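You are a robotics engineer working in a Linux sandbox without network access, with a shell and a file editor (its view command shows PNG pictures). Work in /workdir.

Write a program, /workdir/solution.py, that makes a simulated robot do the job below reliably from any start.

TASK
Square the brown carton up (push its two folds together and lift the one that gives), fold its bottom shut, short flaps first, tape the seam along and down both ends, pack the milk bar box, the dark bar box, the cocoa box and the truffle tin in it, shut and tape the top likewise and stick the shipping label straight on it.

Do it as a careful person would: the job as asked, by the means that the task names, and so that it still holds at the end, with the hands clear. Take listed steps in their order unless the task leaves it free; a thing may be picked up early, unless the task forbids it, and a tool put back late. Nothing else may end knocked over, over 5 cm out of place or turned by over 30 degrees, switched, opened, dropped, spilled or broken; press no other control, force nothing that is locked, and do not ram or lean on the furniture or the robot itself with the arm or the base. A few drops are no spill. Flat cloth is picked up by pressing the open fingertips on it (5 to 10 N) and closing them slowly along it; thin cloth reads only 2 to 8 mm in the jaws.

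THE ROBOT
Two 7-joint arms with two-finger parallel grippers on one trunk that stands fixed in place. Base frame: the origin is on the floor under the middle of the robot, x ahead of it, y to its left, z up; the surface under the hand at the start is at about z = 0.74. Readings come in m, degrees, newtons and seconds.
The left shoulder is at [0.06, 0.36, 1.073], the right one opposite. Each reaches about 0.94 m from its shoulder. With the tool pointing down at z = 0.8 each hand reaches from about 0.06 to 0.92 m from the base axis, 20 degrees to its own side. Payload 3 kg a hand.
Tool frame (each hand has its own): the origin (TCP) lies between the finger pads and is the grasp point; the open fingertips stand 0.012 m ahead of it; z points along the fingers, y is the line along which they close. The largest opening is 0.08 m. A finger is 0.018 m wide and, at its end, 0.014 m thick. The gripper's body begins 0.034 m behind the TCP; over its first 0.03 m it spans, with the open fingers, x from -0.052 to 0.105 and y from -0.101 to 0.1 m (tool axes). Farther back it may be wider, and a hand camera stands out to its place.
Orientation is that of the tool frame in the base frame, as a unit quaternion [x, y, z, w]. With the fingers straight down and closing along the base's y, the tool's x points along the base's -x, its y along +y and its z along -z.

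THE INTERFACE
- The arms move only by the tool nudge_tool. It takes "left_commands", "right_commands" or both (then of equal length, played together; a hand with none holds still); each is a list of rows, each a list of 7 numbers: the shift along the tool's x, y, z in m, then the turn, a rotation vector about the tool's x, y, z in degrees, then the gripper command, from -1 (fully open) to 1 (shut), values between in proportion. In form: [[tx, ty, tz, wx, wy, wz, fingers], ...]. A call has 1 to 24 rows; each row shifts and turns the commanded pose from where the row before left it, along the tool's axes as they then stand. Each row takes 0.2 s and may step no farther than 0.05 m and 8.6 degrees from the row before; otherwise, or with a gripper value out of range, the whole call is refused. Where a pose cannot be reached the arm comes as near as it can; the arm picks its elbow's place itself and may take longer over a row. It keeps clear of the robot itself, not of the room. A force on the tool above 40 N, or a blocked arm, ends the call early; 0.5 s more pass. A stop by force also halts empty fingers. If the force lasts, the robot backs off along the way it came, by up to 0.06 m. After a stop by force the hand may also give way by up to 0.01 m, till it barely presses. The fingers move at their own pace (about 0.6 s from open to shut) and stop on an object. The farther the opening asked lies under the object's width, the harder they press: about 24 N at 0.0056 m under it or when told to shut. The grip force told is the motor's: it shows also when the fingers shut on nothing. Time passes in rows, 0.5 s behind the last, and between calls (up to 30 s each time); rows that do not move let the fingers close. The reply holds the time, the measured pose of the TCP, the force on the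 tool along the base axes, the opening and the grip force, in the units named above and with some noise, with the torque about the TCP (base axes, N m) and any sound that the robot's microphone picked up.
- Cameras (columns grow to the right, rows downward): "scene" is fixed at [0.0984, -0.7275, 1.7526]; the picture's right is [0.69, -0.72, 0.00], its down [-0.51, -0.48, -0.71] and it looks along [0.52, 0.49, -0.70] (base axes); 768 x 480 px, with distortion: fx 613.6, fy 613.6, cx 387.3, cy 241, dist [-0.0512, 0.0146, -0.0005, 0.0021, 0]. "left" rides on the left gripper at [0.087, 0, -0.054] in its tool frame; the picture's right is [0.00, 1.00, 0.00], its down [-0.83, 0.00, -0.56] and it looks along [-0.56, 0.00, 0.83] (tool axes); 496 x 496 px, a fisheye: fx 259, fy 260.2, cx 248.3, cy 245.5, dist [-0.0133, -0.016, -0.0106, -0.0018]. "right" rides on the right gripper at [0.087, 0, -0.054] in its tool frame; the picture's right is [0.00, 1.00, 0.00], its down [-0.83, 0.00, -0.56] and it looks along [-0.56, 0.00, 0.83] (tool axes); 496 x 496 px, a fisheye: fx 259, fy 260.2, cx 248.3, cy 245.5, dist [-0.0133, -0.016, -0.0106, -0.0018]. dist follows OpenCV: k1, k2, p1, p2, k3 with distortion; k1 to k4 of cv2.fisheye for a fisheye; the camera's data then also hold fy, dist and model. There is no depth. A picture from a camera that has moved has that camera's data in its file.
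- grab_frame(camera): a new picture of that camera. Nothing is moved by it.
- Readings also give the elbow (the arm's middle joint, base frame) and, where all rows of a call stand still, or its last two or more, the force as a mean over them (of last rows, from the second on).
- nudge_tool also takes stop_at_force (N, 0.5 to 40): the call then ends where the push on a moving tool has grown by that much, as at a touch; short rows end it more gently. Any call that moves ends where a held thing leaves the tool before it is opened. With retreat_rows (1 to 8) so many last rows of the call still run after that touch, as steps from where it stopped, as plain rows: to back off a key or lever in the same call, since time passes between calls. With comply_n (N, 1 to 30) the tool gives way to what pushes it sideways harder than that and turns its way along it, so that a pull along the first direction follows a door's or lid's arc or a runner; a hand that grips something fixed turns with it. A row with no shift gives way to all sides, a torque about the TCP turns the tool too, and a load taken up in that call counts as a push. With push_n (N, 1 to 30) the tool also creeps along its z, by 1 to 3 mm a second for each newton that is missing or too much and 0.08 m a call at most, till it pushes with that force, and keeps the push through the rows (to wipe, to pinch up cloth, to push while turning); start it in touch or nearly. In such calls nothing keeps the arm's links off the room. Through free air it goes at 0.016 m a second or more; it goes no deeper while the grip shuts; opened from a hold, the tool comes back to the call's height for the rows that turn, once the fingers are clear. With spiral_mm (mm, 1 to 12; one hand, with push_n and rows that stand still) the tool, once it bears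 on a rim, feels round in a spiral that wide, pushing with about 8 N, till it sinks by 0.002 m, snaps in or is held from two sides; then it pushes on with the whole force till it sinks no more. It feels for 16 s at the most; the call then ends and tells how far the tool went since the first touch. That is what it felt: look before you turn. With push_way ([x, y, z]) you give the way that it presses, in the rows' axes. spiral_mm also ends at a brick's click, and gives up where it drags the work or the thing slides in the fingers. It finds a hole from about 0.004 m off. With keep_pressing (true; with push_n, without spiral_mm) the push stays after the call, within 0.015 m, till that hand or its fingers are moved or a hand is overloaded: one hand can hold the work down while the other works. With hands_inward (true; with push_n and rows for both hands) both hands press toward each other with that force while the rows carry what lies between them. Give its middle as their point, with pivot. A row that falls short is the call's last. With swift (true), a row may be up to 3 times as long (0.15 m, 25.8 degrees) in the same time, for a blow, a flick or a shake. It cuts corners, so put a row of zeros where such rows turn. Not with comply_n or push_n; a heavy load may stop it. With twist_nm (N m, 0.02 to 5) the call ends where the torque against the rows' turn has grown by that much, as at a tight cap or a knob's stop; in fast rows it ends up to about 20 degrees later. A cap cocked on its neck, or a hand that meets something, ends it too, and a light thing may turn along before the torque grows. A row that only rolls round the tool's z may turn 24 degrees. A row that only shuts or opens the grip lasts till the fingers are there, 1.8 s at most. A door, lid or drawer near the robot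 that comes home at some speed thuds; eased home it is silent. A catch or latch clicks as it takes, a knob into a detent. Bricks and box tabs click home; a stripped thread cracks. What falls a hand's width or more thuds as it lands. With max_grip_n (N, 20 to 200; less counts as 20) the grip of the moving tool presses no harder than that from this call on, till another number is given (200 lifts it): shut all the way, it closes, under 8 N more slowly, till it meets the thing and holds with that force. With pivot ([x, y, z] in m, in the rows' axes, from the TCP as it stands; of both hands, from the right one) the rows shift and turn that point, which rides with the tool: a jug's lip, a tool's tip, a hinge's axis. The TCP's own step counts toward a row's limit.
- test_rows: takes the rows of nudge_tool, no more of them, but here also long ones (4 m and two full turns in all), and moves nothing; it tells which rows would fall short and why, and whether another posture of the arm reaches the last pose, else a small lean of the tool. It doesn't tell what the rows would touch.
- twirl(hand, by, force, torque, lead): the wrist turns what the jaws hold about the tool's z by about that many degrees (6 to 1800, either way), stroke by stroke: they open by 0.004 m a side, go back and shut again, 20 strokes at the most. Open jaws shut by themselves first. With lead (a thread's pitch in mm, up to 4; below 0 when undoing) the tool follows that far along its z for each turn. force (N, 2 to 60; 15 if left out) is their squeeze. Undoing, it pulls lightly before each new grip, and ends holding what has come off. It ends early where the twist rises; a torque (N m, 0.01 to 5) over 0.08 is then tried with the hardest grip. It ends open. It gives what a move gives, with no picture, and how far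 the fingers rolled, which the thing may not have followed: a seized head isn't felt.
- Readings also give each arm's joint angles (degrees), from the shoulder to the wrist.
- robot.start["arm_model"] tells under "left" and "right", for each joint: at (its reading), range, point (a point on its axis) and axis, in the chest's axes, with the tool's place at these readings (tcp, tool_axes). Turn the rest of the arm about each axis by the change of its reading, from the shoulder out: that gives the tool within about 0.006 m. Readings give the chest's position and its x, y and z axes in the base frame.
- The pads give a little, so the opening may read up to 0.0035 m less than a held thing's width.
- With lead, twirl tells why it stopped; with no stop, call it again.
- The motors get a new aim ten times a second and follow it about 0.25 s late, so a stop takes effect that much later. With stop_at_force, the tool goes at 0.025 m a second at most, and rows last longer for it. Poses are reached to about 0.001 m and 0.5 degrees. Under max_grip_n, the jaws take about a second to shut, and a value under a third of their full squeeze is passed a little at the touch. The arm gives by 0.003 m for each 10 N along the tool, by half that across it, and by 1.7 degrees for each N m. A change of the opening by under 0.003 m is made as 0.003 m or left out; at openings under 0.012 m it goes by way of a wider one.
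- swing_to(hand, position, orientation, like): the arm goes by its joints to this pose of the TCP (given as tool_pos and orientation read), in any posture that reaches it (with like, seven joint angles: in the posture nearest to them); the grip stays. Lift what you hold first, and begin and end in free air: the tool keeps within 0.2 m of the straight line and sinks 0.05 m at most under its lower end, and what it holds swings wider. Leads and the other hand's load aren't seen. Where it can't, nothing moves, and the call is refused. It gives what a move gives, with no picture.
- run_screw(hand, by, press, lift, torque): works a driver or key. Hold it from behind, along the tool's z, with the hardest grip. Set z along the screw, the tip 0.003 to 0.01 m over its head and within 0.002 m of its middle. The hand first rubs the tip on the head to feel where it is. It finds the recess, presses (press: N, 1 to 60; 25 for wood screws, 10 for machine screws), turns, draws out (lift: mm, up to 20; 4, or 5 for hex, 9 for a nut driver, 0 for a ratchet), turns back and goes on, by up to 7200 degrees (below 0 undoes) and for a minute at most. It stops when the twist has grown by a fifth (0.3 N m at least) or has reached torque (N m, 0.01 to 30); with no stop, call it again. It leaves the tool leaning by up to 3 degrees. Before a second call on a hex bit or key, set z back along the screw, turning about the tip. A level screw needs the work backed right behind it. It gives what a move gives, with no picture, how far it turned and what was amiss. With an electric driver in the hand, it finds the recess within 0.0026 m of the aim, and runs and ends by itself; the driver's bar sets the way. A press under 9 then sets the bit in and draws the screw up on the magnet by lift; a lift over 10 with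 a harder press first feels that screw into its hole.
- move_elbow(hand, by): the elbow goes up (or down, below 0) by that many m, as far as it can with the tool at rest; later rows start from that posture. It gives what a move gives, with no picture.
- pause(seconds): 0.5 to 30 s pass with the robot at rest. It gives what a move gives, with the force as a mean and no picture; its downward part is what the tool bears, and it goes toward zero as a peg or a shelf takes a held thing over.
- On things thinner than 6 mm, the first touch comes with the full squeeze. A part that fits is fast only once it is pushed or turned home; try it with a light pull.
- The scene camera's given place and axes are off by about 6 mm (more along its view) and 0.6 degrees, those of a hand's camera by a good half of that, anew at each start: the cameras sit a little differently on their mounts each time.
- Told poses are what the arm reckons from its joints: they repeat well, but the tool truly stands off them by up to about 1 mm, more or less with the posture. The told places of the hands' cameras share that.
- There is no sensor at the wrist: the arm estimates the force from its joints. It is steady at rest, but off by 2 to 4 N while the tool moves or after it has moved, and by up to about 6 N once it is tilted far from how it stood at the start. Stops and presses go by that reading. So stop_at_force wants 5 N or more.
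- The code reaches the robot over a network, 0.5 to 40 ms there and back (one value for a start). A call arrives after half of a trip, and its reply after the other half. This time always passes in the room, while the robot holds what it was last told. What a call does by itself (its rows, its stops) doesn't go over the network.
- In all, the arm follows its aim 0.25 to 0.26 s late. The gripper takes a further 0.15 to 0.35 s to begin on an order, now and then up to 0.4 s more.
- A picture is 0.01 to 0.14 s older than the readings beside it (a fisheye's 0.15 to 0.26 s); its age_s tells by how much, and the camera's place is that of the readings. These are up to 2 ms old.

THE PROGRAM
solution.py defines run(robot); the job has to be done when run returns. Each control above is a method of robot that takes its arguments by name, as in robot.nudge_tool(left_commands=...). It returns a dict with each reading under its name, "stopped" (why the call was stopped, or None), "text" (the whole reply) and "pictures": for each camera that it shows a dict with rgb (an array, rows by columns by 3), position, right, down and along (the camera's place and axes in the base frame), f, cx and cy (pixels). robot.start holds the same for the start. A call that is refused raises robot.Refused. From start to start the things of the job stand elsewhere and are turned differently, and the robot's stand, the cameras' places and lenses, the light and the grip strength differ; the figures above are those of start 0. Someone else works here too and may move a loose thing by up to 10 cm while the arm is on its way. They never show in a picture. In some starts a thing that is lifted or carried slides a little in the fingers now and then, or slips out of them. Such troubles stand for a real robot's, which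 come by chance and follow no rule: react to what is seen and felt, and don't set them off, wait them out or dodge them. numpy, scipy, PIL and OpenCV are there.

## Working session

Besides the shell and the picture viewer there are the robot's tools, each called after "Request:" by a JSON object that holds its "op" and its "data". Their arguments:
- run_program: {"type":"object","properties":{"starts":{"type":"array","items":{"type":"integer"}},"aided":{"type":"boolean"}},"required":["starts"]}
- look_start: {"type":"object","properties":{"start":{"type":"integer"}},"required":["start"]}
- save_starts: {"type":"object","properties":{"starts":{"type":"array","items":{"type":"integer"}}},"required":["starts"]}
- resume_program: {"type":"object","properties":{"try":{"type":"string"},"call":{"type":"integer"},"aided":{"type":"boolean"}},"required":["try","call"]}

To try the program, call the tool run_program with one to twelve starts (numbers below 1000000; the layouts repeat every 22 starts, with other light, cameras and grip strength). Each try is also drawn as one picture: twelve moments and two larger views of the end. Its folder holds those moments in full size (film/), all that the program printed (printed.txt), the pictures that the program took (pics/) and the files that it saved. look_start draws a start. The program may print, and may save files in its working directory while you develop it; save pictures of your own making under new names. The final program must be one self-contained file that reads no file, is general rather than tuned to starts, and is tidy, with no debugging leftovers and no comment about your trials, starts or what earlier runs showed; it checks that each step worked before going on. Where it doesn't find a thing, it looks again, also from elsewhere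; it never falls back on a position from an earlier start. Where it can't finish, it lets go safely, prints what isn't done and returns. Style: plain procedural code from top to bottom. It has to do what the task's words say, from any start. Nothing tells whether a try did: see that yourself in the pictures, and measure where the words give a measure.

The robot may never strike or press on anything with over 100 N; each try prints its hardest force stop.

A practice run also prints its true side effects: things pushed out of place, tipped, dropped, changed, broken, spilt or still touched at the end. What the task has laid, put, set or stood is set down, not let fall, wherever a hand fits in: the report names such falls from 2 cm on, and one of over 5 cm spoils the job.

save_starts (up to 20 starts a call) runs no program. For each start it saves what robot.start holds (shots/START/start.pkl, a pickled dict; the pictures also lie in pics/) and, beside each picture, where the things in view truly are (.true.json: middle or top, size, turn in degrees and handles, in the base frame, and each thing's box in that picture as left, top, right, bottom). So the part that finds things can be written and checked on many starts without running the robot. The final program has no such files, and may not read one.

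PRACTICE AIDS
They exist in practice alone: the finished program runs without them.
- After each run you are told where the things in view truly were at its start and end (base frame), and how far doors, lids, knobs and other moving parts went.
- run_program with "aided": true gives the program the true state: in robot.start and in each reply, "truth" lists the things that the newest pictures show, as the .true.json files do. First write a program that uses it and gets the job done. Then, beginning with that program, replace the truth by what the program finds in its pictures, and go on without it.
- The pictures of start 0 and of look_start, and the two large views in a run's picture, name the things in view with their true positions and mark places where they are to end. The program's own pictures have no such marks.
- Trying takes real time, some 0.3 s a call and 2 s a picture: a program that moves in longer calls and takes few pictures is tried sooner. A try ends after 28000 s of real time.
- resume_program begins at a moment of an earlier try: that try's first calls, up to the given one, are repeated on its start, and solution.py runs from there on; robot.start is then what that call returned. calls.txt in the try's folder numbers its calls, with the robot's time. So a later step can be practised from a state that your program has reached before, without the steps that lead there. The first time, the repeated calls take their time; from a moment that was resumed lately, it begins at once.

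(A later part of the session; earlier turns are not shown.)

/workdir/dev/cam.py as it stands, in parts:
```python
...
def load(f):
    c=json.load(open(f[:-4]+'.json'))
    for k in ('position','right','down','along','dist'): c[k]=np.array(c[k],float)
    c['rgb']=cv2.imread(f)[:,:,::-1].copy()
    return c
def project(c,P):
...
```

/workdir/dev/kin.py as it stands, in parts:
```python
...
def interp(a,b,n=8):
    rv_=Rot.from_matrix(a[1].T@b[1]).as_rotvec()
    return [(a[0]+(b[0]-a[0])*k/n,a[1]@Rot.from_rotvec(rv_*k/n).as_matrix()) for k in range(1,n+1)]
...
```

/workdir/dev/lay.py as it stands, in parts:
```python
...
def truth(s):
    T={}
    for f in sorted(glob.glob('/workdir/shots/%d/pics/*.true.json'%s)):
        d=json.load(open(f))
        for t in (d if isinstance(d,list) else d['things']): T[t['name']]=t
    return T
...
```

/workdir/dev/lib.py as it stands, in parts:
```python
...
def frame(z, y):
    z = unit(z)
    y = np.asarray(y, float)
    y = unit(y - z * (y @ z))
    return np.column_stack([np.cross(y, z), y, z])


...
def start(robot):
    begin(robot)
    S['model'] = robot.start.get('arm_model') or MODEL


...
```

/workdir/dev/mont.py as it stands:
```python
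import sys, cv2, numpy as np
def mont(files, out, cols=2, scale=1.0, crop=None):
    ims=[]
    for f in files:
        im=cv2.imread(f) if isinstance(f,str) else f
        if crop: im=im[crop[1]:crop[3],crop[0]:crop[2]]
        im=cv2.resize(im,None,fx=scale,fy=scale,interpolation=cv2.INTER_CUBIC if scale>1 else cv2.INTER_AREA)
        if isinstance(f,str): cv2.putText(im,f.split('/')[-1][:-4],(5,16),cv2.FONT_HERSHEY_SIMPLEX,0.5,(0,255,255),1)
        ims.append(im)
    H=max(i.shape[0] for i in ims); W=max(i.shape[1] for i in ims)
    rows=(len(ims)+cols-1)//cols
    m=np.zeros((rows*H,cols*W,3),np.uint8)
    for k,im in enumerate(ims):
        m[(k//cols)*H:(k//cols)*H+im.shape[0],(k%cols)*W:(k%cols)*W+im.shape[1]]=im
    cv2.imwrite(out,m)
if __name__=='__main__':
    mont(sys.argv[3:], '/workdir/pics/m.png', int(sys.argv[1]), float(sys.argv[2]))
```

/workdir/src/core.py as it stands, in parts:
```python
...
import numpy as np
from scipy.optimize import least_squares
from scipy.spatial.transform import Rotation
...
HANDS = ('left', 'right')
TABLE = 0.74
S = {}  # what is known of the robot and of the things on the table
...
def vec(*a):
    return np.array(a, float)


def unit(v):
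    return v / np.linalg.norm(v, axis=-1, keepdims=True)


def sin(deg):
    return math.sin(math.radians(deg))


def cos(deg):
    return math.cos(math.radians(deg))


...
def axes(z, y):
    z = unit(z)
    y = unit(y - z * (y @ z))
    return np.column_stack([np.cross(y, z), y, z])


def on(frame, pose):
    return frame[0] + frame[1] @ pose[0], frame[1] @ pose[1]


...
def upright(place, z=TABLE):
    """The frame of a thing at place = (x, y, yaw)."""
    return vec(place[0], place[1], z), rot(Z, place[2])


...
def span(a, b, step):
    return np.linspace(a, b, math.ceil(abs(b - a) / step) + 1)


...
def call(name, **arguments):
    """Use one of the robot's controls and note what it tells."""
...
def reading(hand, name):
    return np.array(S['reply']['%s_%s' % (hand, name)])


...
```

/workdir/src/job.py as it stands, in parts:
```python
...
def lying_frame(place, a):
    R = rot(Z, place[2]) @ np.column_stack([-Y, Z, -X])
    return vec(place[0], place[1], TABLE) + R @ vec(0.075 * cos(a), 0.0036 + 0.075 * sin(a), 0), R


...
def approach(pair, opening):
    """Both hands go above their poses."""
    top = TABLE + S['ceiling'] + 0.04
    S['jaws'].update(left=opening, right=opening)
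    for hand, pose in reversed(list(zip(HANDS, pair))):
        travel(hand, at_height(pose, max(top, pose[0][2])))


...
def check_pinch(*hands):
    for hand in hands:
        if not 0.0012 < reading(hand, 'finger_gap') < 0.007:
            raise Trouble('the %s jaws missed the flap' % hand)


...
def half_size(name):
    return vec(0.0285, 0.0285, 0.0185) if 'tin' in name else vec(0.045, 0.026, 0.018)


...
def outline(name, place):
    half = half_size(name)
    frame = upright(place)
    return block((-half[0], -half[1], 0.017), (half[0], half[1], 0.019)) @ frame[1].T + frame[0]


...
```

```bash
cd /workdir; grep -v "stopped in row" runs/066_start6/printed.txt | head -60 | cut -c1-150; sed -n 18,42p runs/066_start2/calls.txt | tr '\n' ';'
```

```text
#0 === step 0 survey t=0
#18 === step 1 make_room t=21
#18 move dark bar box [  0.747   0.096 -97.   ] -> [  0.762   0.084 -97.   ]
#31 move dark bar box [  0.763   0.085 -96.   ] -> [  0.762   0.084 -96.   ]
#44 move dark bar box [  0.763   0.085 -96.   ] -> [  0.762   0.084 -96.   ]
#57 move dark bar box [  0.764   0.084 -95.   ] -> [   0.762    0.084 -125.   ]
#70 astray []
#75 gun grip dp[-0.1 -0.1  0.1] dr[0.  0.  0.2] F[-1 -1  1] g21.9/31
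#82 === step 2 pop_open t=116
#87 flat [ 0.726 -0.138 -6.511]
#96 flat [ 0.669 -0.211 -4.635]
#105 flat [ 0.659 -0.213 -1.548]
#116 === step 3 square_up t=174
#121 lying [ 0.673 -0.225 30.   ] 41.7
#134 carton [ 0.671 -0.228  0.866] -45.0 90 KB=0 FB=0 FT=1 LB=0 LT=-0 LW=51 RB=-0
#134 === step 4 square t=208
#153 carton [ 0.685 -0.201  0.866] -18.0 90 KB=-29 FB=-29 FT=1 LB=0 LT=-0 LW=88 RB=-0 RT=1
#153 === step 5 fold_short_flaps t=248
#161 swing right [ 0.539 -0.347  1.159] [-77  83 124 120 -65 107   5] [  0 -18   0 126   6  66 -47]
#165 carton [ 0.685 -0.2    0.866] -17.0 90 KB=-29 KT=1 FB=-29 FT=0 LB=64 LT=-0 LW=89 RB=67
#165 === step 6 fold_long_flaps t=279
#181 carton [ 0.683 -0.2    0.866] -17.0 90 KB=49 KT=2 FB=46 FT=1 LB=88 LT=-0 LW=88 RB=88
#181 === step 7 tape_seam t=310
#186 gun grip dp[ 0.5 -1.4  0.1] dr[-0.1 -0.1  0.1] F[1 0 0] g21.9/32
#194 hold dp[ 0.5 -1.1  6.2] dr[-0.3 -0.3 -0.3] F[-3  2 10] g30.5/1
#196 gun off [ 1.462 -0.237  0.306]
#211 side hold dp[1.9 0.7 9.7] dr[-0.5 -0.  -0. ] F[-2  0 16] g60.5/1
   #220 LIMIT right [-8, -15, 30, 170, 143, 74, -64]
   #232 >> heard: snap
#232 cut 50.0 heard: snap 9 9 9 1 4* 4 4 4 4 4 4 4 4 4 4 2 2 2
#236 swing left [ 0.537 -0.053  1.159] [-20  16  68  98 -17  67   6] [40  7  0 98  0 66 -4]
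#248 carton [ 0.686 -0.197  0.866] -17.0 90 KB=90 KT=2 FB=90 FT=1 LB=90 LT=-0 LW=88
#248 === step 8 turn_over t=423
#252 clamp dp[2.1 4.1 0.3] dr[0.1 0.2 0.3] F[4 4 0] g79.9/0 dp[ 1.  -4.1  1.1] dr[ 0.  -0.3  0.1] F[-8 -9  5] g79.9/0
#264 carton [ 0.651 -0.191  0.792] 175.0 90 KB=90 KT=1 FB=90 FT=1 LB=90 LT=-0 LW=88 RB=90 RT=1
#264 === step 9 open_top t=463
#276 swing left [ 0.493 -0.016  1.085] [-15   0  56 118   0  53  -4] [ 40   0   0 118   0  53  -4]
#280 carton [ 0.641 -0.162  0.792] 145.0 90 KT=-28 FB=90 FT=-39 LB=90 LT=-0 LW=88 RB=90 RT=1
#290 carton [ 0.643 -0.167  0.792] 143.0 90 KB=90 KT=-28 FB=90 FT=-39 LT=-43 LW=88 RB=90 RT=-44
#290 === step 10 <lambda> t=510
#303 placed milk bar box True dp[-1.6  0.6  1.4] dr[-0.1 -0.3 -0.1] F[ 1 -1  0] g51.8/31 [0.673, -0.216, 0.782] 22 KB=90 KT=-28 FB=90 FT=-39 LB=90 LT=
#306     [0.676, -0.215, 0.765] 0
#311 carton [ 0.644 -0.168  0.792] 142.0 90 KB=90 KT=-28 FB=90 FT=-39 LT=-43 LW=88 RB=90 RT=-44
#311 === step 11 <lambda> t=539
#325 placed dark bar box True dp[1.3 0.4 1. ] dr[ 0.1 -0.1  0.1] F[ 1 -1  0] g51.8/31 [0.59, -0.149, 0.782] 22 KB=90 KT=-28 FB=90 FT=-39 LB=90 RB=90 R
#328     [0.59, -0.144, 0.765] 0
#333 carton [ 0.644 -0.168  0.792] 142.0 90 KT=-28 FB=90 FT=-39 LT=-43 LW=88 RB=90 RT=-44
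#333 === step 12 <lambda> t=572
#337 swing left [0.713 0.203 1.   ] [ -23   20   36  116  -57   21 -120] [  25   16  -13  120  -24   11 -142]
#349 placed cocoa box True dp[ 0.1 -0.6  0.6] dr[-0.3 -0.4  0.2] F[ 1  0 -1] g51.0/31 [0.633, -0.182, 0.778] 24 KB=90 KT=-28 FB=90 FT=-39 LB=90 LW=88 
#352     [0.636, -0.179, 0.762] 0
#357 carton [ 0.644 -0.168  0.792] 142.0 90 KT=-28 FB=90 FT=-39 LT=-43 LW=88 RB=90 RT=-44
#357 === step 13 <lambda> t=613
#370 placed truffle tin True dp[0.3 0.  0.9] dr[ 0.2 -0.1  0.1] F[ 0 -2  2] g56.2/31 [0.64, -0.173, 0.798] 0 KB=90 KT=-28 FB=90 FT=-39 LB=90 LW=88 RB=
#373     [0.64, -0.173, 0.798] 0
#378 carton [ 0.644 -0.168  0.792] 142.0 90 KT=-28 FB=90 FT=-39 LT=-43 LW=88 RB=90 RT=-44
#378 === step 14 fold_short_flaps t=644
#389 carton [ 0.644 -0.167  0.792] 142.0 90 KB=90 KT=-29 FB=90 FT=-39 LT=67 LW=88 RB=90 RT=64
#389 === step 15 bring_back t=668
#402 carton [ 0.685 -0.2    0.792] 161.0 90 KB=90 KT=-29 FB=90 FT=-39 LT=67 LW=88 RB=90 RT=64
18 22.5 s grab_frame;19 25.1 s nudge_tool;20 26.9 s nudge_tool;21 27.0 s grab_frame;22 29.5 s nudge_tool;23 31.4 s nudge_tool;24 32.6 s nudge_tool;25 34.4 s nudge_tool;26 35.8 s nudge_tool;27 37.9 s nudge_tool;28 39.8 s nudge_tool;29 43.0 s nudge_tool;30 44.1 s nudge_tool;31 44.9 s nudge_tool;32 47.2 s nudge_tool;33 49.8 s nudge_tool;34 49.8 s grab_frame;35 49.8 s grab_frame;36 54.9 s nudge_tool;37 57.5 s nudge_tool;38 58.3 s nudge_tool;39 58.3 s grab_frame;40 58.3 s grab_frame;41 58.4 s grab_frame;
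```

View /workdir/runs/066_start2/film.png

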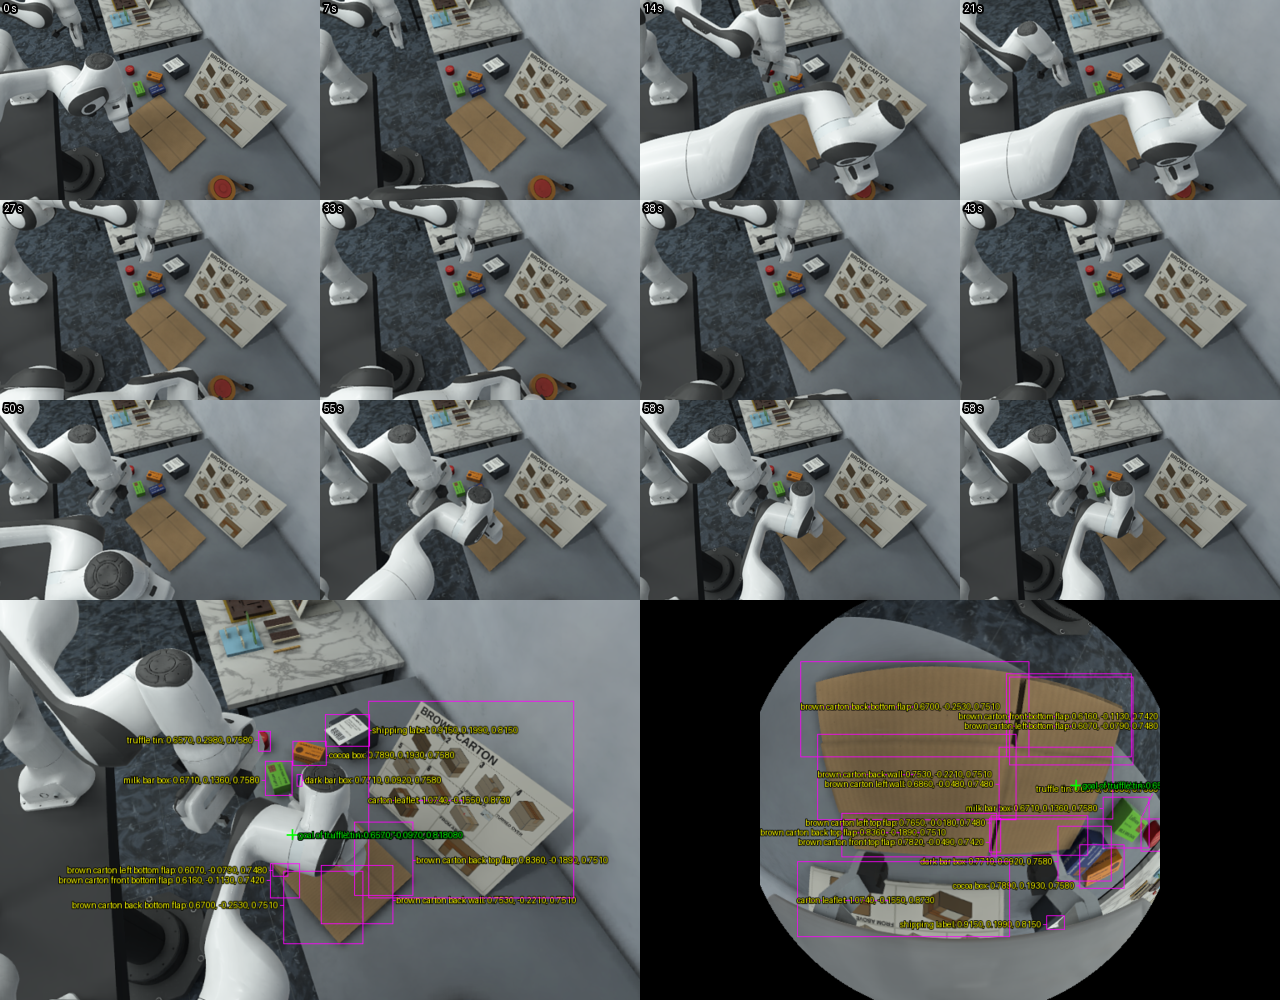

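```bash
cd /workdir; ls runs/066_start6/pics | grep png | sed 's/.png//' | sort -n | tr '\n' ' '; python3 - <<'E'
import sys; sys.path.insert(0,'dev')
import glob,cam,mont,cv2,numpy as np
fs=sorted(glob.glob('runs/066_start6/pics/*.png'),key=lambda x:int(x.split('/')[-1].split('_')[0]))
ims=[]
for i in (-9,-8,-7,-6,-5,-4,-3,-2,-1):
    im=cv2.imread(fs[i]); im=cv2.resize(im,(400,400),interpolation=cv2.INTER_AREA); cv2.putText(im,fs[i].split('/')[-1][:-4],(5,16),0,0.5,(0,255,255),1); ims.append(im)
mont.mont(ims,'pics/m.png',3)
E
```

```text
000_left 000_right 000_scene 004_right 007_right 009_right 011_right 014_left 016_left 019_left 021_left 025_left 037_left 041_left 053_left 057_left 069_left 073_left 086_left 089_right 105_left 106_right 116_left 117_right 126_left 127_right 146_left 147_right 161_left 162_right 183_left 184_right 197_left 198_right 215_left 216_right 219_right 233_right 234_right 264_left 265_right 288_left 289_right 306_left 307_right 323_left 324_right 333_left 334_right 336_left 340_left 348_left 351_left 355_left 356_right 358_left 362_left 371_left 374_left 378_left 379_right 382_left 387_left 396_left 400_left 404_left 405_right 407_left 410_left 418_left 422_left 426_left 427_right 437_left 438_right 451_left 452_right 468_left 469_right 472_right 486_right 487_right 514_left 515_right 530_left 531_right 564_left 565_right 
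```

View /workdir/pics/m.png

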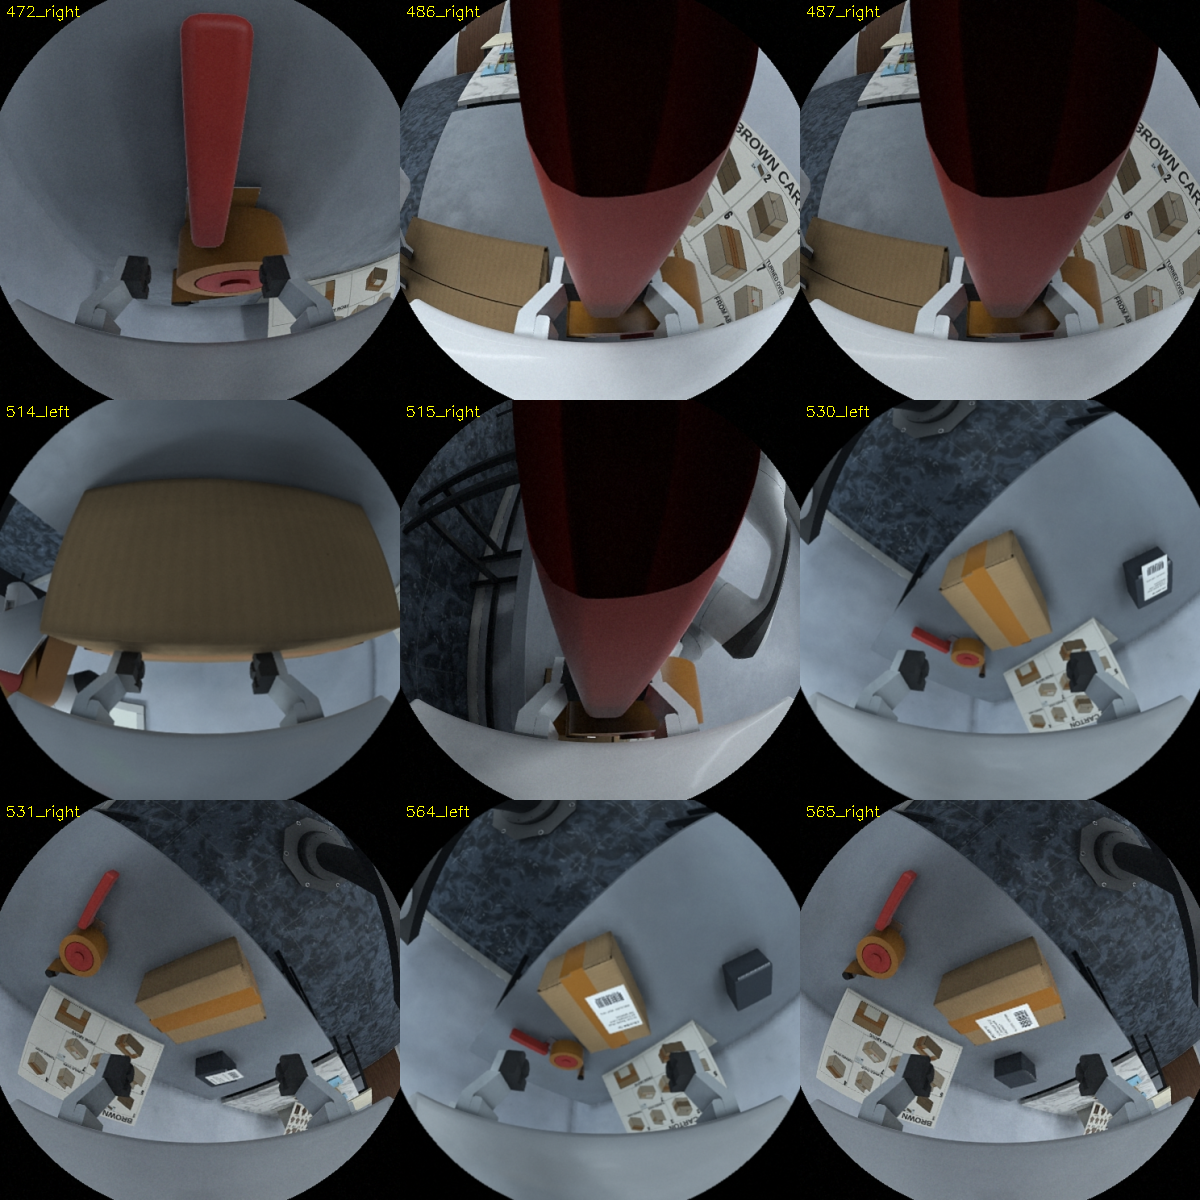

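```bash
cd /workdir
python3 - <<'E'
import sys; sys.path.insert(0,'dev')
import cam,lay,numpy as np,cv2,pickle
np.set_printoptions(precision=2,suppress=True,linewidth=200)
st=pickle.load(open('shots/3/start.pkl','rb')); print({k:(v if not hasattr(v,'shape') else v.shape) for k,v in st['pictures']['left'].items()})
def samp(c,P):
    uv=cam.project(c,P); ok=(uv[:,0]>5)&(uv[:,0]<490)&(uv[:,1]>5)&(uv[:,1]<300)
    if ok.sum()<5: return np.full(3,np.nan)
    uv=uv[ok].astype(int); return np.median(c['rgb'][uv[:,1],uv[:,0]].astype(float),0)
g=np.stack(np.meshgrid(np.linspace(-1,1,9),np.linspace(-1,1,9),[0]),-1).reshape(-1,3)
for s in range(0,20,1):
    T=lay.truth(s); c=cam.load('shots/%d/pics/000_left.png'%s); r=cam.load('shots/%d/pics/000_right.png'%s)
    tab=samp(c,g*[0.15,0.15,0]+[0.75,0.12,0.74]); tr=samp(r,g*[0.17,0.1,0]+[0.75,-0.68,0.74])
    out='%2d tabL %s tabR %s'%(s,tab.astype(int),np.nan_to_num(tr).astype(int))
    for n in ('milk bar box','dark bar box','cocoa box','truffle tin','shipping label'):
        if n in T: out+=' %s%s'%(n[0],samp(c,g*[0.02,0.02,0]+T[n]['centre']+np.array([0,0,0.018*(n[0]!='s')]))/tab)
    if 'brown carton back wall' in T: out+=' C%s'%(samp(r,g*[0.04,0.04,0]+T['brown carton back wall']['centre'])/tr)
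    print(out)
E
```

```text
{'position': (3,), 'right': (3,), 'down': (3,), 'along': (3,), 'f': 259.0, 'cx': 248.3, 'cy': 245.5, 'fy': 260.2, 'dist': (4,), 'model': 'fisheye', 'age_s': 0.241, 'rgb': (496, 496, 3)}
 0 tabL [76 83 84] tabR [86 92 98] m[0.95 1.57 0.56] d[0.53 0.55 0.95] c[2.04 1.16 0.46] t[1.55 0.35 0.38] s[nan nan nan] C[1.16 0.91 0.62]
 1 tabL [ 98 102  95] tabR [100 102 108] m[0.91 1.47 0.54] d[0.59 0.6  1.01] c[1.96 1.16 0.48] t[1.56 0.44 0.48] s[nan nan nan] C[1.23 1.01 0.69]
 2 tabL [103 105  89] tabR [111 117 123] m[0.9  1.48 0.6 ] d[nan nan nan] c[nan nan nan] t[1.46 0.43 0.53] s[nan nan nan] C[1.28 1.   0.68]
 3 tabL [120 123 123] tabR [ 95  96 100] m[0.96 1.6  0.49] d[0.52 0.56 0.94] c[1.93 1.15 0.46] t[1.55 0.37 0.38] s[nan nan nan] C[1.15 0.96 0.64]
 4 tabL [116 127 110] tabR [76 83 88] m[0.88 1.44 0.62] d[0.51 0.59 1.14] c[nan nan nan] t[1.51 0.45 0.58] s[nan nan nan] C[1.21 0.94 0.61]
 5 tabL [107 119 123] tabR [127 126 131] m[0.91 1.43 0.5 ] d[0.5  0.55 0.85] c[1.82 1.07 0.43] t[1.46 0.36 0.37] s[nan nan nan] C[1.09 0.92 0.64]
 6 tabL [107 118 117] tabR [ 86  95 106] m[0.93 1.51 0.6 ] d[0.65 0.64 1.05] c[1.85 1.12 0.51] t[1.57 0.45 0.51] s[nan nan nan] C[1.1  0.86 0.58]
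 7 tabL [104 104  81] tabR [88 92 92] m[0.88 1.49 0.69] d[0.51 0.62 1.31] c[nan nan nan] t[nan nan nan] s[nan nan nan] C[1.19 0.93 0.63]
 8 tabL [113 125 121] tabR [99 94 95] m[0.9  1.4  0.54] d[nan nan nan] c[1.69 1.01 0.45] t[nan nan nan] s[nan nan nan] C[1.24 1.13 0.81]
 9 tabL [ 97 104 105] tabR [105 113 121] m[0.96 1.52 0.51] d[0.65 0.65 0.94] c[1.9  1.12 0.45] t[1.6  0.48 0.48] s[nan nan nan] C[1.22 0.95 0.64]
10 tabL [110 113 112] tabR [99 96 98] m[0.86 1.37 0.48] d[0.52 0.54 0.89] c[1.77 1.06 0.44] t[nan nan nan] s[nan nan nan] C[1.05 0.92 0.63]
11 tabL [ 95 101  96] tabR [100 108 116] m[0.99 1.62 0.61] d[0.71 0.59 0.83] c[1.95 1.17 0.51] t[1.52 0.45 0.5 ] s[nan nan nan] C[1.12 0.88 0.6 ]
12 tabL [ 95  99 100] tabR [80 89 97] m[0.94 1.55 0.51] d[0.61 0.66 0.98] c[1.84 1.12 0.46] t[1.61 0.51 0.5 ] s[nan nan nan] C[1.29 1.01 0.67]
13 tabL [ 96 105 107] tabR [108 106 112] m[0.89 1.43 0.53] d[0.61 0.63 0.91] c[1.72 1.03 0.44] t[1.49 0.42 0.45] s[nan nan nan] C[1.16 0.98 0.68]
14 tabL [ 99 105 107] tabR [ 96  99 101] m[0.83 1.43 0.48] d[0.43 0.5  0.86] c[1.82 1.1  0.45] t[1.46 0.41 0.43] s[nan nan nan] C[1.26 1.02 0.7 ]
15 tabL [103 108 104] tabR [ 98 103 107] m[0.96 1.51 0.56] d[0.6  0.64 0.98] c[1.8  1.06 0.44] t[1.49 0.44 0.46] s[nan nan nan] C[1.07 0.84 0.58]
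16 tabL [ 94 105 112] tabR [105 109 112] m[nan nan nan] d[nan nan nan] c[nan nan nan] t[1.45 0.56 0.55] s[nan nan nan]
17 tabL [83 94 94] tabR [83 82 85] m[0.88 1.39 0.43] d[0.61 0.6  0.94] c[1.93 1.1  0.46] t[1.75 0.45 0.47] s[nan nan nan] C[1.24 1.05 0.72]
18 tabL [101 109 110] tabR [109 108 114] m[0.97 1.56 0.56] d[0.51 0.54 0.9 ] c[2.   1.18 0.46] t[1.53 0.4  0.43] s[nan nan nan] C[1.23 1.03 0.7 ]
19 tabL [102 111 110] tabR [111 115 120] m[0.95 1.56 0.49] d[0.51 0.56 0.95] c[1.8  1.09 0.45] t[1.51 0.44 0.47] s[nan nan nan] C[1.14 0.92 0.62]
```

```bash
cd /workdir; cat > src/vision.py <<'E'


# ---------------------------------------------------------------- pictures

# A colour's hue and its spread in degrees, its least saturation, and a mix of red, green and blue that shows its edges.
TINTS = {'board': (60, 28, 0.2, (1, 0, -1)), 'orange': (55, 22, 0.62, (1, 0, -1)), 'green': (116, 25, 0.45, (0, 1, -1)),
         'blue': (-95, 35, 0.25, (-0.5, -0.5, 1)), 'red': (0, 24, 0.45, (1, -0.5, -0.5))}


def grid(*ranges):
    return np.stack(np.meshgrid(*ranges, indexing='ij'), -1).reshape(-1, len(ranges))


def placed(frame, points):
    return points @ frame[1].T + frame[0]


def brick(low, high):
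    return grid(*zip(low, high))


def drum(x, y, radius, low, high):
    return np.array([(x + radius * cos(a), y + radius * sin(a), z) for a in range(0, 360, 18) for z in (low, high)])


def eye(view, mount=None):
    """The camera's true pose: the told one, corrected for how it sits on its mount."""
    mount = S['mounts'][view['hand']] if mount is None else mount
    return on(view['pose'], (mount[:3], Rotation.from_rotvec(np.radians(mount[3:])).as_matrix()))


def project(view, points, mount=None):
    p, R = eye(view, mount)
    d = (points - p) @ R
    radius = np.hypot(d[..., 0], d[..., 1]) + 1e-9
    angle = np.minimum(np.arctan2(radius, d[..., 2]), 1.3)
    scale = angle * np.polyval([*view['dist'][::-1], 1], angle ** 2) / radius
    return d[..., :2] * scale[..., None] * view['focus'] + view['centre']


def sample(image, pixels):
    return map_coordinates(image, [pixels[..., 1], pixels[..., 0]], order=1)


def rim(view, solid):
    """The corners, in order, that make up a convex solid's outline."""
    p = eye(view)[0]
    along = unit(solid.mean(0) - p)
    d = (solid - p) @ axes(along, np.cross(along, vec(0.3, 0.5, 0.81)))
    return cv2.convexHull((1000 * d[:, :2] / np.maximum(d[:, 2:], 0.005)).astype(np.float32), returnPoints=False)[:, 0]


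def paint(view, solids):
    image = np.zeros(view['rgb'].shape[:2], np.uint8)
    for solid in solids:
        loop = solid[rim(view, solid)]
        loop = loop[:, None] + (np.roll(loop, -1, 0) - loop)[:, None] * np.linspace(0, 0.8, 5)[:, None]
        cv2.fillPoly(image, [np.round(project(view, loop.reshape(-1, 3)) * 16).astype(np.int32)], 1, shift=4)
    return image.astype(np.float32)


def make_view(hand, shot, tool, opening):
    """A picture with its colours set against the table's grey and the hand's own parts masked."""
    rgb = shot['rgb'].astype(np.float32)
    view = {'hand': hand, 'rgb': rgb, 'focus': vec(shot['f'], shot['fy']), 'centre': vec(shot['cx'], shot['cy']), 'dist': shot['dist'],
            'pose': (vec(*shot['position']), np.column_stack([shot['right'], shot['down'], shot['along']])), 'tints': {}}
    own = [brick((-0.02, -0.101, -0.06), (0.02, 0.101, -0.033))]
    for side in (1, -1):
        inner = side * (opening / 2 - 0.001)
        own += [np.vstack([brick((-0.01, inner, -0.008), (0.01, inner + side * 0.016, 0.013)),
                           brick((-0.011, inner + side * 0.008, -0.034), (0.011, inner + side * 0.028, -0.02))])]
    rows, columns = np.indices(rgb.shape[:2])
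    lit = np.hypot(columns - shot['cx'], rows - shot['cy']) < 1.03 * shot['f']
    hidden = cv2.dilate(paint(view, [placed(tool, solid) for solid in own]), np.ones((5, 5)))
    view['free'] = (lit & (hidden == 0) & (np.cumsum(hidden, 0) < 60)).astype(np.float32)
    pixels = project(view, grid(span(0.6, 0.95, 0.01), span(-0.8, 0.25, 0.01), [TABLE]))
    table = np.column_stack([sample(rgb[..., i], pixels) for i in range(3)])[sample(view['free'], pixels) > 0.9] + 1
    chroma = -np.diff(np.log(table))
    centre = np.zeros(2)
    for limit in (0.3, 0.12, 0.06):
        near = np.linalg.norm(chroma - centre, axis=1)
        near = near <= max(limit, np.quantile(near, 0.1))
        centre = np.median(chroma[near], 0)
    view['rgb'] = rgb / (np.median(table[near, 1]) * np.exp(vec(centre[0], 0, -centre[1]))).astype(np.float32)
    return view


def picture(hand):
    call('pause', seconds=0.5)
    shot = call('grab_frame', camera=hand)['pictures'][hand]
    return make_view(hand, shot, S['at'][hand], float(reading(hand, 'finger_gap')))


def tinted(view, tint):
    """Where a view has this colour, and a signal whose steepest fall marks the colour's edge."""
    if tint not in view['tints']:
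        rgb = cv2.GaussianBlur(view['rgb'], (0, 0), 0.8)
        if tint == 'white':
            signal = cv2.morphologyEx(rgb.min(2), cv2.MORPH_CLOSE, np.ones((5, 5)))
            mask = signal > 1.3
        else:
            hue, spread, least, mix = TINTS[tint]
            a, b = np.moveaxis(-np.diff(np.log(rgb + 0.05)), 2, 0)
            mask = (np.hypot(a, b) > least) & (a * cos(hue) + b * sin(hue) > np.hypot(a, b) * cos(spread))
            signal = rgb @ np.float32(mix)
        view['tints'][tint] = mask * view['free'], signal
    return view['tints'][tint]


# ---------------------------------------------------------------- fitting shapes to pictures

def match_edges(view, tint, solids, reach):
    """Points on the solids' common outline, each with its normal and the colour's edge that lies on it, if any."""
    ends, shares, first = [], [], 0
    corners = np.vstack(solids)
    pixels = project(view, corners)
    for solid in solids:
        loop = first + rim(view, solid)
        for i, j in zip(loop, np.roll(loop, -1)):
            count = int(np.linalg.norm(pixels[i] - pixels[j]) / 4 + 0.6)
            ends += [(i, j)] * count
            shares += [(k + 0.5) / count for k in range(count)]
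        first += len(solid)
    mix = np.zeros((len(ends), len(corners)))
    ends, shares = np.array(ends, int).reshape(-1, 2), np.array(shares)
    mix[np.arange(len(ends))[:, None], ends] = np.column_stack([1 - shares, shares])
    at = project(view, mix @ corners)
    along = unit(project(view, mix @ corners + 0.01 * (corners[ends[:, 1]] - corners[ends[:, 0]])) - at + 1e-9)
    normal = np.column_stack([along[:, 1], -along[:, 0]])
    shown = (sample(paint(view, solids), at + 2.5 * normal) < 0.3) & (
        sample(view['free'], at[:, None] + vec(-3, 3)[:, None] * normal[:, None]).min(1) > 0.9)
    mix, at, normal = mix[shown], at[shown], normal[shown]
    steps = np.arange(-reach - 4, reach + 4.1, 0.5)
    mask, signal = (sample(image, at[:, None] + steps[:, None] * normal[:, None]) for image in tinted(view, tint))
    fall = np.maximum(signal[:, :-4] - signal[:, 4:], 0)
    merit = fall[:, 6:-6] * (mask[:, 4:-12] + mask[:, 7:-9] > 0.8) * (mask[:, 16:] < 0.5) / (1 + (steps[8:-8] / reach) ** 2)
    window = merit.argmax(1)[:, None] + 6 + np.arange(-3, 4)
    weights = np.take_along_axis(fall, window, 1) ** 2 + 1e-9
    offset = (weights * steps[window + 2]).sum(1) / weights.sum(1)
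    found = merit.max(1, initial=0) > 0.025
    return mix[found], normal[found], (at + offset[:, None] * normal)[found], len(at)


def fit(views, tint, shape, start, slack, reaches=(10, 5, 3), mounts=None):
    """Adjust a shape's parameters until its outline lies on the colour's edges in all views.

    Also returns the share of the outline that does. With mounts, the parameters hold the cameras' mounts too."""
    def misses(x):
        corners = np.vstack(shape(x))
        return np.concatenate([((project(view, mix @ corners, mounts and mounts(x)[view['hand']]) - target) * normal).sum(1)
                               for view, (mix, normal, target, _) in zip(views, matches)])

    x = start
    for reach in reaches:
        matches = [match_edges(view, tint, shape(x), reach) for view in views]
        x = least_squares(lambda x: np.r_[misses(x), 3 * (x - start) / slack], x, x_scale=slack, loss='soft_l1' if reach > 3 else 'cauchy',
                          f_scale=reach / 4, xtol=1e-5, ftol=1e-4).x
        if mounts:
            S['mounts'] = mounts(x)
    return x, (np.abs(misses(x)) < 1.5).sum() / max(12, sum(match[3] for match in matches))


def search(views, tint, solids, places):
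    """Of the places (x, y, yaw), those where the solids best fill, and do not exceed, a patch of the colour."""
    def scores(points, places):
        turn = np.exp(1j * np.radians(places[:, 2:])) * (points[:, 0] + 1j * points[:, 1])
        world = np.stack([turn.real + places[:, :1], turn.imag + places[:, 1:2], np.broadcast_to(points[:, 2], turn.shape)], -1)
        seen = coloured = 0
        for view in views:
            pixels = project(view, world)
            seen = seen + sample(view['free'], pixels).sum(1)
            coloured = coloured + sample(tinted(view, tint)[0], pixels).sum(1)
        return coloured / np.maximum(seen, 0.3 * len(points))

    corners = np.vstack(solids)
    inner = np.vstack([0.85 * solid + 0.15 * solid.mean(0) for solid in solids] + [solid.mean(0) for solid in solids])
    outer = corners + 0.03 * unit((corners - corners.mean(0)) * vec(1, 1, 0) + 1e-9)
    places = places[np.argsort(-scores(inner[::max(1, len(inner) // 9)], places), kind='stable')[:2500]]
    ranked, best = places[np.argsort(0.5 * scores(outer, places) - scores(inner, places))], []
    while len(ranked) and len(best) < 4:
        best.append(ranked[0])
        ranked = ranked[(np.abs(ranked - ranked[0]) > (0.025, 0.025, 25)).any(1)]
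    return best


def locate(views, tint, shape, start, slack, places, known):
    """Fit a shape where it is expected, else wherever its colour shows among the places; None if it is not seen.

    The shape's first three parameters are its place."""
    best = fit(views, tint, shape, start, slack) if known else (None, 0)
    if best[1] < 0.75:
        for place in search(views, tint, shape(np.r_[0, 0, 0, start[3:]]), places):
            best = max(best, fit(views, tint, shape, np.r_[place, start[3:]], slack, (10, 8, 5, 3)), key=lambda result: result[1])
            if best[1] > 0.75:
                break
    S['support'] = best[1]  # DEV
    return best[0] if best[1] > 0.45 else None


# ---------------------------------------------------------------- what the things look like

SIDES = (-X, X, Y, -Y)


def flap_solid(side, a, angle, end=1):
    """A flap of the carton, opened to the angle a, on the wall at that side and on its upper (1) or lower (-1) end."""
    cross = vec(cos(a), sin(a), 0)
    if side[0]:
        out = side[0] * vec(sin(a), -cos(a), 0)
        root, half = side * 0.11 + 0.0018 * out + end * 0.047 * Z, 0.0735 * cross
    else:
        out = side
        root, half = side[1] * 0.075 * cross + 0.0018 * out + end * 0.051 * Z, 0.109 * X
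    along, normal = end * cos(angle) * Z - sin(angle) * out, cos(angle) * out + end * sin(angle) * Z
    return root + brick((-1, 0, -0.0018), (1, 0.075, 0.0018)) @ np.array([half, along, normal])


def carton_solids(frame, a, upper, lower):
    """The walls as one solid, and the flaps at both ends."""
    cross, out = vec(cos(a), sin(a), 0), vec(sin(a), -cos(a), 0)
    walls = [u * 0.11 * X + v * 0.075 * cross + w * Z + 0.0036 * skin
             for u, v, w in grid((1, -1), (1, -1), (0.0515, -0.0515)) for skin in (v * Y, u * out)]
    flaps = [flap_solid(side, a, angle, end) for end, angles in ((1, upper), (-1, lower)) for side, angle in zip(SIDES, angles)]
    return [placed(frame, solid) for solid in [np.array(walls)] + flaps]


def lying_shape(x):
    return carton_solids(lying_frame(x[:3], x[3]), x[3], np.zeros(4), np.zeros(4))


def good_shape(name):
    half = half_size(name)
    solid = drum(0, 0, half[0], -half[2], half[2]) if 'tin' in name else brick(-half, half)
    return lambda x: [placed(upright(x, TABLE + half[2]), solid)]


def gun_shape(x):
    """Its red parts: the handle and the roll's hub."""
    return [placed(upright(x, TABLE + 0.029), solid) for solid in (brick((-0.153, -0.027, -0.017), (-0.025, -0.005, 0.017)),
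                                                                   drum(0.038, 0.01, 0.036, 0.025, 0.026))]


def label_shape(height):
    return lambda x: [placed(upright(x, height), brick((-0.057, -0.038, 0), (0.057, 0.038, 0.0002)))]
E
cat > dev/vt.py <<'E'
"""vision test harness"""
import sys,pickle,glob,time,numpy as np,cv2
sys.path.insert(0,'/workdir/dev')
import mont
src=lambda n:open('/workdir/src/'+n).read()
G=globals(); exec(compile(src('core.py')+src('vision.py')+src('job.py'),'v','exec'),G)
from scipy.ndimage import map_coordinates
np.set_printoptions(precision=3,suppress=True,linewidth=170)
log=lambda *a:None
def recs(run):
    out=[]
    with open(glob.glob('/workdir/runs/%s*/rec.pkl'%run)[0],'rb') as f:
        while True:
            try: out.append(pickle.load(f))
            except EOFError: return out
def reset(): S['mounts']={h:np.zeros(6) for h in HANDS}
reset()
def V(v): return make_view(v['hand'],v,v['tool'],v['jaws'])
def show(view,solids,tint,k=3,size=None,reach=3):
    px=project(view,np.vstack(solids)); c=((px.min(0)+px.max(0))/2); r=(size or (px.max(0)-px.min(0)).max()/2+14)
    k=400/(2*r); M=np.array([[k,0,200-k*c[0]],[0,k,200-k*c[1]]])
    im=np.clip(view['rgb']*120,0,255).astype(np.uint8)[:,:,::-1].copy()
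    im[view['free']==0]//=2
    im=cv2.warpAffine(im,M,(400,400),flags=cv2.INTER_CUBIC)
    mix,n,t,tot=match_edges(view,tint,solids,reach); at=project(view,mix@np.vstack(solids))
    for s in solids:
        l=s[rim(view,s)]; l=(l[:,None]+(np.roll(l,-1,0)-l)[:,None]*np.linspace(0,0.8,5)[:,None]).reshape(-1,3)
        cv2.polylines(im,[np.round((project(view,l)@M[:,:2].T+M[:,2])*16).astype(np.int32)],True,(255,255,0),1,cv2.LINE_AA,4)
    for p in t@M[:,:2].T+M[:,2]: cv2.circle(im,tuple(np.round(p*16).astype(int).tolist()),20,(255,0,255),-1,cv2.LINE_AA,4)
    return im
def out(ims,cols=3): mont.mont(ims,'/workdir/pics/m.png',cols)
E
sed -i 's/^from scipy.optimize import least_squares/from scipy.ndimage import map_coordinates\nfrom scipy.optimize import least_squares/' src/core.py
cat > /tmp/t1.py <<'E'
exec(open('/workdir/dev/vt.py').read())
R=recs('066_start6'); print([r['f'] for r in R][:14])
views={h:[V(v) for v in vs] for h,vs in R[0]['args'][0].items()}
flat=[r for r in R if r['f']=='find_flat'][0]['result']; print(flat)
ims=[]
for v in views['right'][:3]+views['left'][:3]:
    ims.append(show(v,lying_shape(np.r_[flat,2]),'board',reach=6))
out(ims)
E
python3 /tmp/t1.py
```

```text
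['calibrate', 'find_edges', 'find_flat', 'find_gun', 'find_label', 'find_good', 'find_good', 'find_good', 'find_good', 'find_good', 'find_good', 'find_good', 'find_good', 'find_good']
[ 0.726 -0.138 -6.511]
```

View /workdir/pics/m.png

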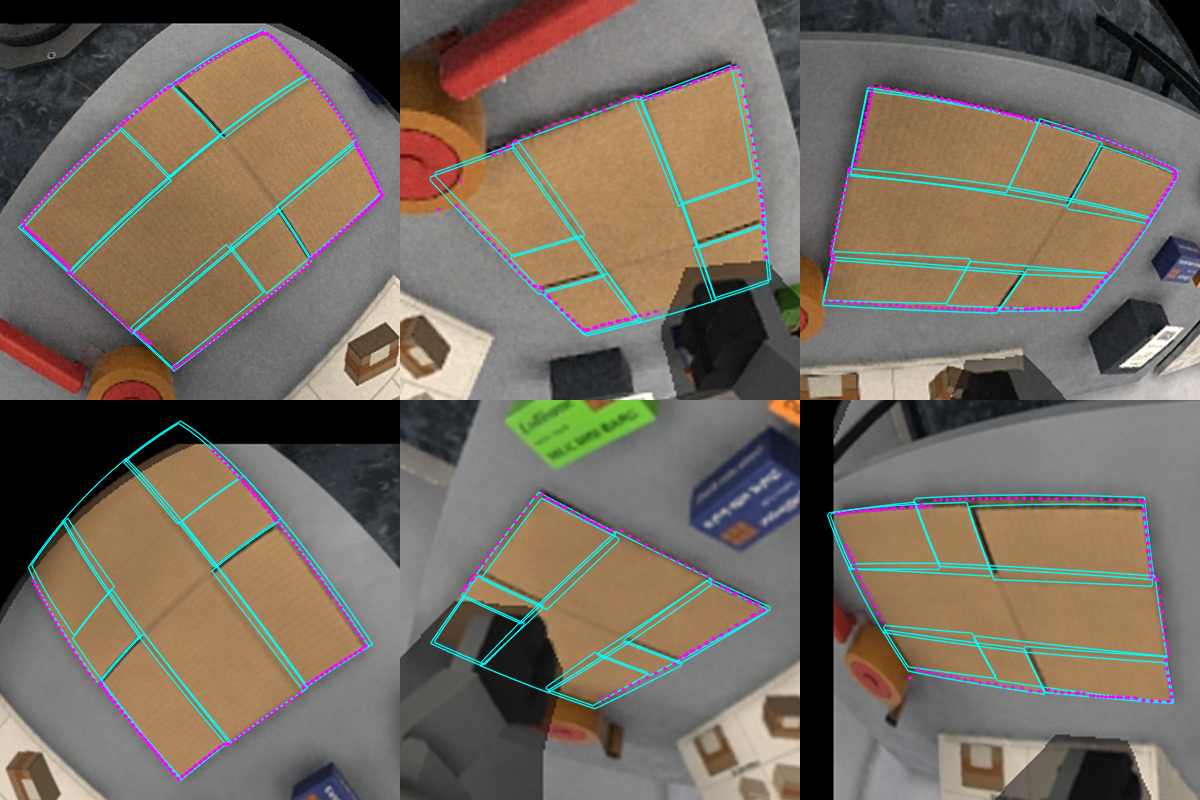

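```bash
cd /workdir; python3 - <<'E'
p='src/vision.py'; s=open(p).read()
s=s.replace('''def lying_shape(x):''','''def flat_shape(x):
    """The top face of the flat carton: a short wall and a long one, with their flaps."""
    short = np.array([(u, v, np.interp(-v, [-0.11, 0.04], [0.0072, 0.0124])) for u, v in grid((-0.122, 0.122), (0.11, -0.04))])
    return [placed(upright(x), solid) for solid in (short, brick((-0.126, -0.26, 0.0124), (0.126, -0.04, 0.0125)))]


def lying_shape(x):''')
s+='''

def calibrate(views, flat):
    """Find how the hand cameras sit on their mounts from their views of the flat carton; returns its place."""
    slack = np.r_[0.05, 0.05, 20, np.tile([0.003, 0.003, 0.005, 0.4, 0.4, 0.4], 2)]
    x, S['support'] = fit(views, 'board', flat_shape, np.r_[flat, np.zeros(12)], slack, (10, 5, 3, 3), lambda x: {'left': x[3:9], 'right': x[9:]})
    return x[:3]
'''
open(p,'w').write(s)
E
cat > /tmp/t2.py <<'E'
exec(open('/workdir/dev/vt.py').read())
for run in ('066_start6','066_start2','066_start8','066_start14'):
    reset(); R=recs(run)
    views=[V(v) for h,vs in R[0]['args'][0].items() for v in vs]
    flat=[r for r in R if r['f']=='find_flat'][0]['result']
    r2=[r for r in R if r['f']=='find_flat'][1]
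    views+=[V(v) for v in r2['args'][0]]
    def errs():
        E=[]
        for r in R:
            if r['f']=='find_good':
                name=r['args'][1]; tint={'m':'green','d':'blue','c':'orange','t':'red'}[name[0]]
                vs=[V(v) for v in r['args'][0]][-1:]
                x,q=fit(vs,tint,good_shape(name),r['result'],vec(0.05,0.05,30))
                if q>0.6: E.append(np.r_[(x-r['result'])*[1e3,1e3,1],q])
        E=np.array(E); return 'goods n=%d mean %s sd %s'%(len(E),E.mean(0).round(1),E.std(0).round(1))
    print(run,'uncal',errs())
    t=time.time(); x=calibrate(views,flat); print('  cal %.1fs'%(time.time()-t),(x-flat)*[1e3,1e3,1],S['support'],{h:(m*[1e3,1e3,1e3,1,1,1]).round(2) for h,m in S['mounts'].items()})
    print('  ',errs())
E
python3 /tmp/t2.py
```

```text
066_start6 uncal goods n=30 mean [ 0.  -0.5 -5.2  0.8] sd [ 1.8  1.  10.1  0.1]
  cal 0.3s [ 0.84  -1.571 -0.02 ] 0.8142857142857143 {'left': array([ 7.5 , -2.38, -2.3 , -0.59, -0.91, -0.22]), 'right': array([-4.99,  1.5 , -0.77, -0.34,  0.45, -0.11])}
   goods n=30 mean [ 1.2  1.1 -5.   0.9] sd [ 1.1  1.1 10.5  0.1]
066_start2 uncal goods n=4 mean [-0.  -3.8  1.9  0.9] sd [2.7 0.3 3.9 0.1]
  cal 0.2s [-2.245  0.183  0.316] 0.8856060606060606 {'left': array([ 5.94,  2.  ,  1.2 ,  0.19, -0.12, -0.28]), 'right': array([-4.1 , -0.78, -0.73, -0.21,  0.81, -0.53])}
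   goods n=4 mean [ 0.4  0.9 11.4  0.9] sd [ 2.9  0.7 20.1  0.1]
066_start8 uncal goods n=16 mean [-2.6  1.2  3.2  0.8] sd [ 1.8  2.1 14.2  0.1]
  cal 0.2s [ 1.731  0.468 -0.513] 0.7911921032649962 {'left': array([ 4.41, -4.95, -4.21, -1.1 , -0.36,  0.34]), 'right': array([ 4.05,  6.97, -1.23,  1.02, -0.62,  0.79])}
   goods n=17 mean [0.2 2.3 4.  0.9] sd [1.1 1.9 5.3 0.1]
066_start14 uncal goods n=23 mean [-0.  -0.   1.4  0.9] sd [2.3 1.7 8.3 0.1]
  cal 0.2s [ 2.698 -0.687 -0.296] 0.8539584934665642 {'left': array([ 3.22, -2.71,  4.32, -0.26, -0.38, -0.  ]), 'right': array([ 6.31,  6.91,  2.73,  0.3 , -0.38,  0.41])}
   goods n=20 mean [-1.3  0.1 -3.1  0.9] sd [ 2.3  1.5 10.2  0.1]
```

```bash
cd /workdir; cat > /tmp/t3.py <<'E'
exec(open('/workdir/dev/vt.py').read())
R=recs('066_start6')
ims=[]
for r in [r for r in R if r['f']=='find_gun'][:3]:
    v=V(r['args'][0][-1]); ims.append(show(v,gun_shape(r['result']),'red',reach=8))
R8=recs('066_start8')
for RR in (R,R8):
  r=[r for r in RR if r['f']=='find_label'][0]
  ims.append(show(V(r['args'][0][-1]),label_shape(TABLE+0.075)(r['result']),'white',reach=5))
for r in [r for r in R if r['f']=='find_good' and len(r['args'][0])==1 and r['args'][0][0]['tool'][0][2]<0.85][-4:]:
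    name=r['args'][1]; tint={'m':'green','d':'blue','c':'orange','t':'red'}[name[0]]
    ims.append(show(V(r['args'][0][0]),good_shape(name)(r['result']),tint,reach=8))
out(ims)
E
python3 /tmp/t3.py
```

```text
(no output)
```

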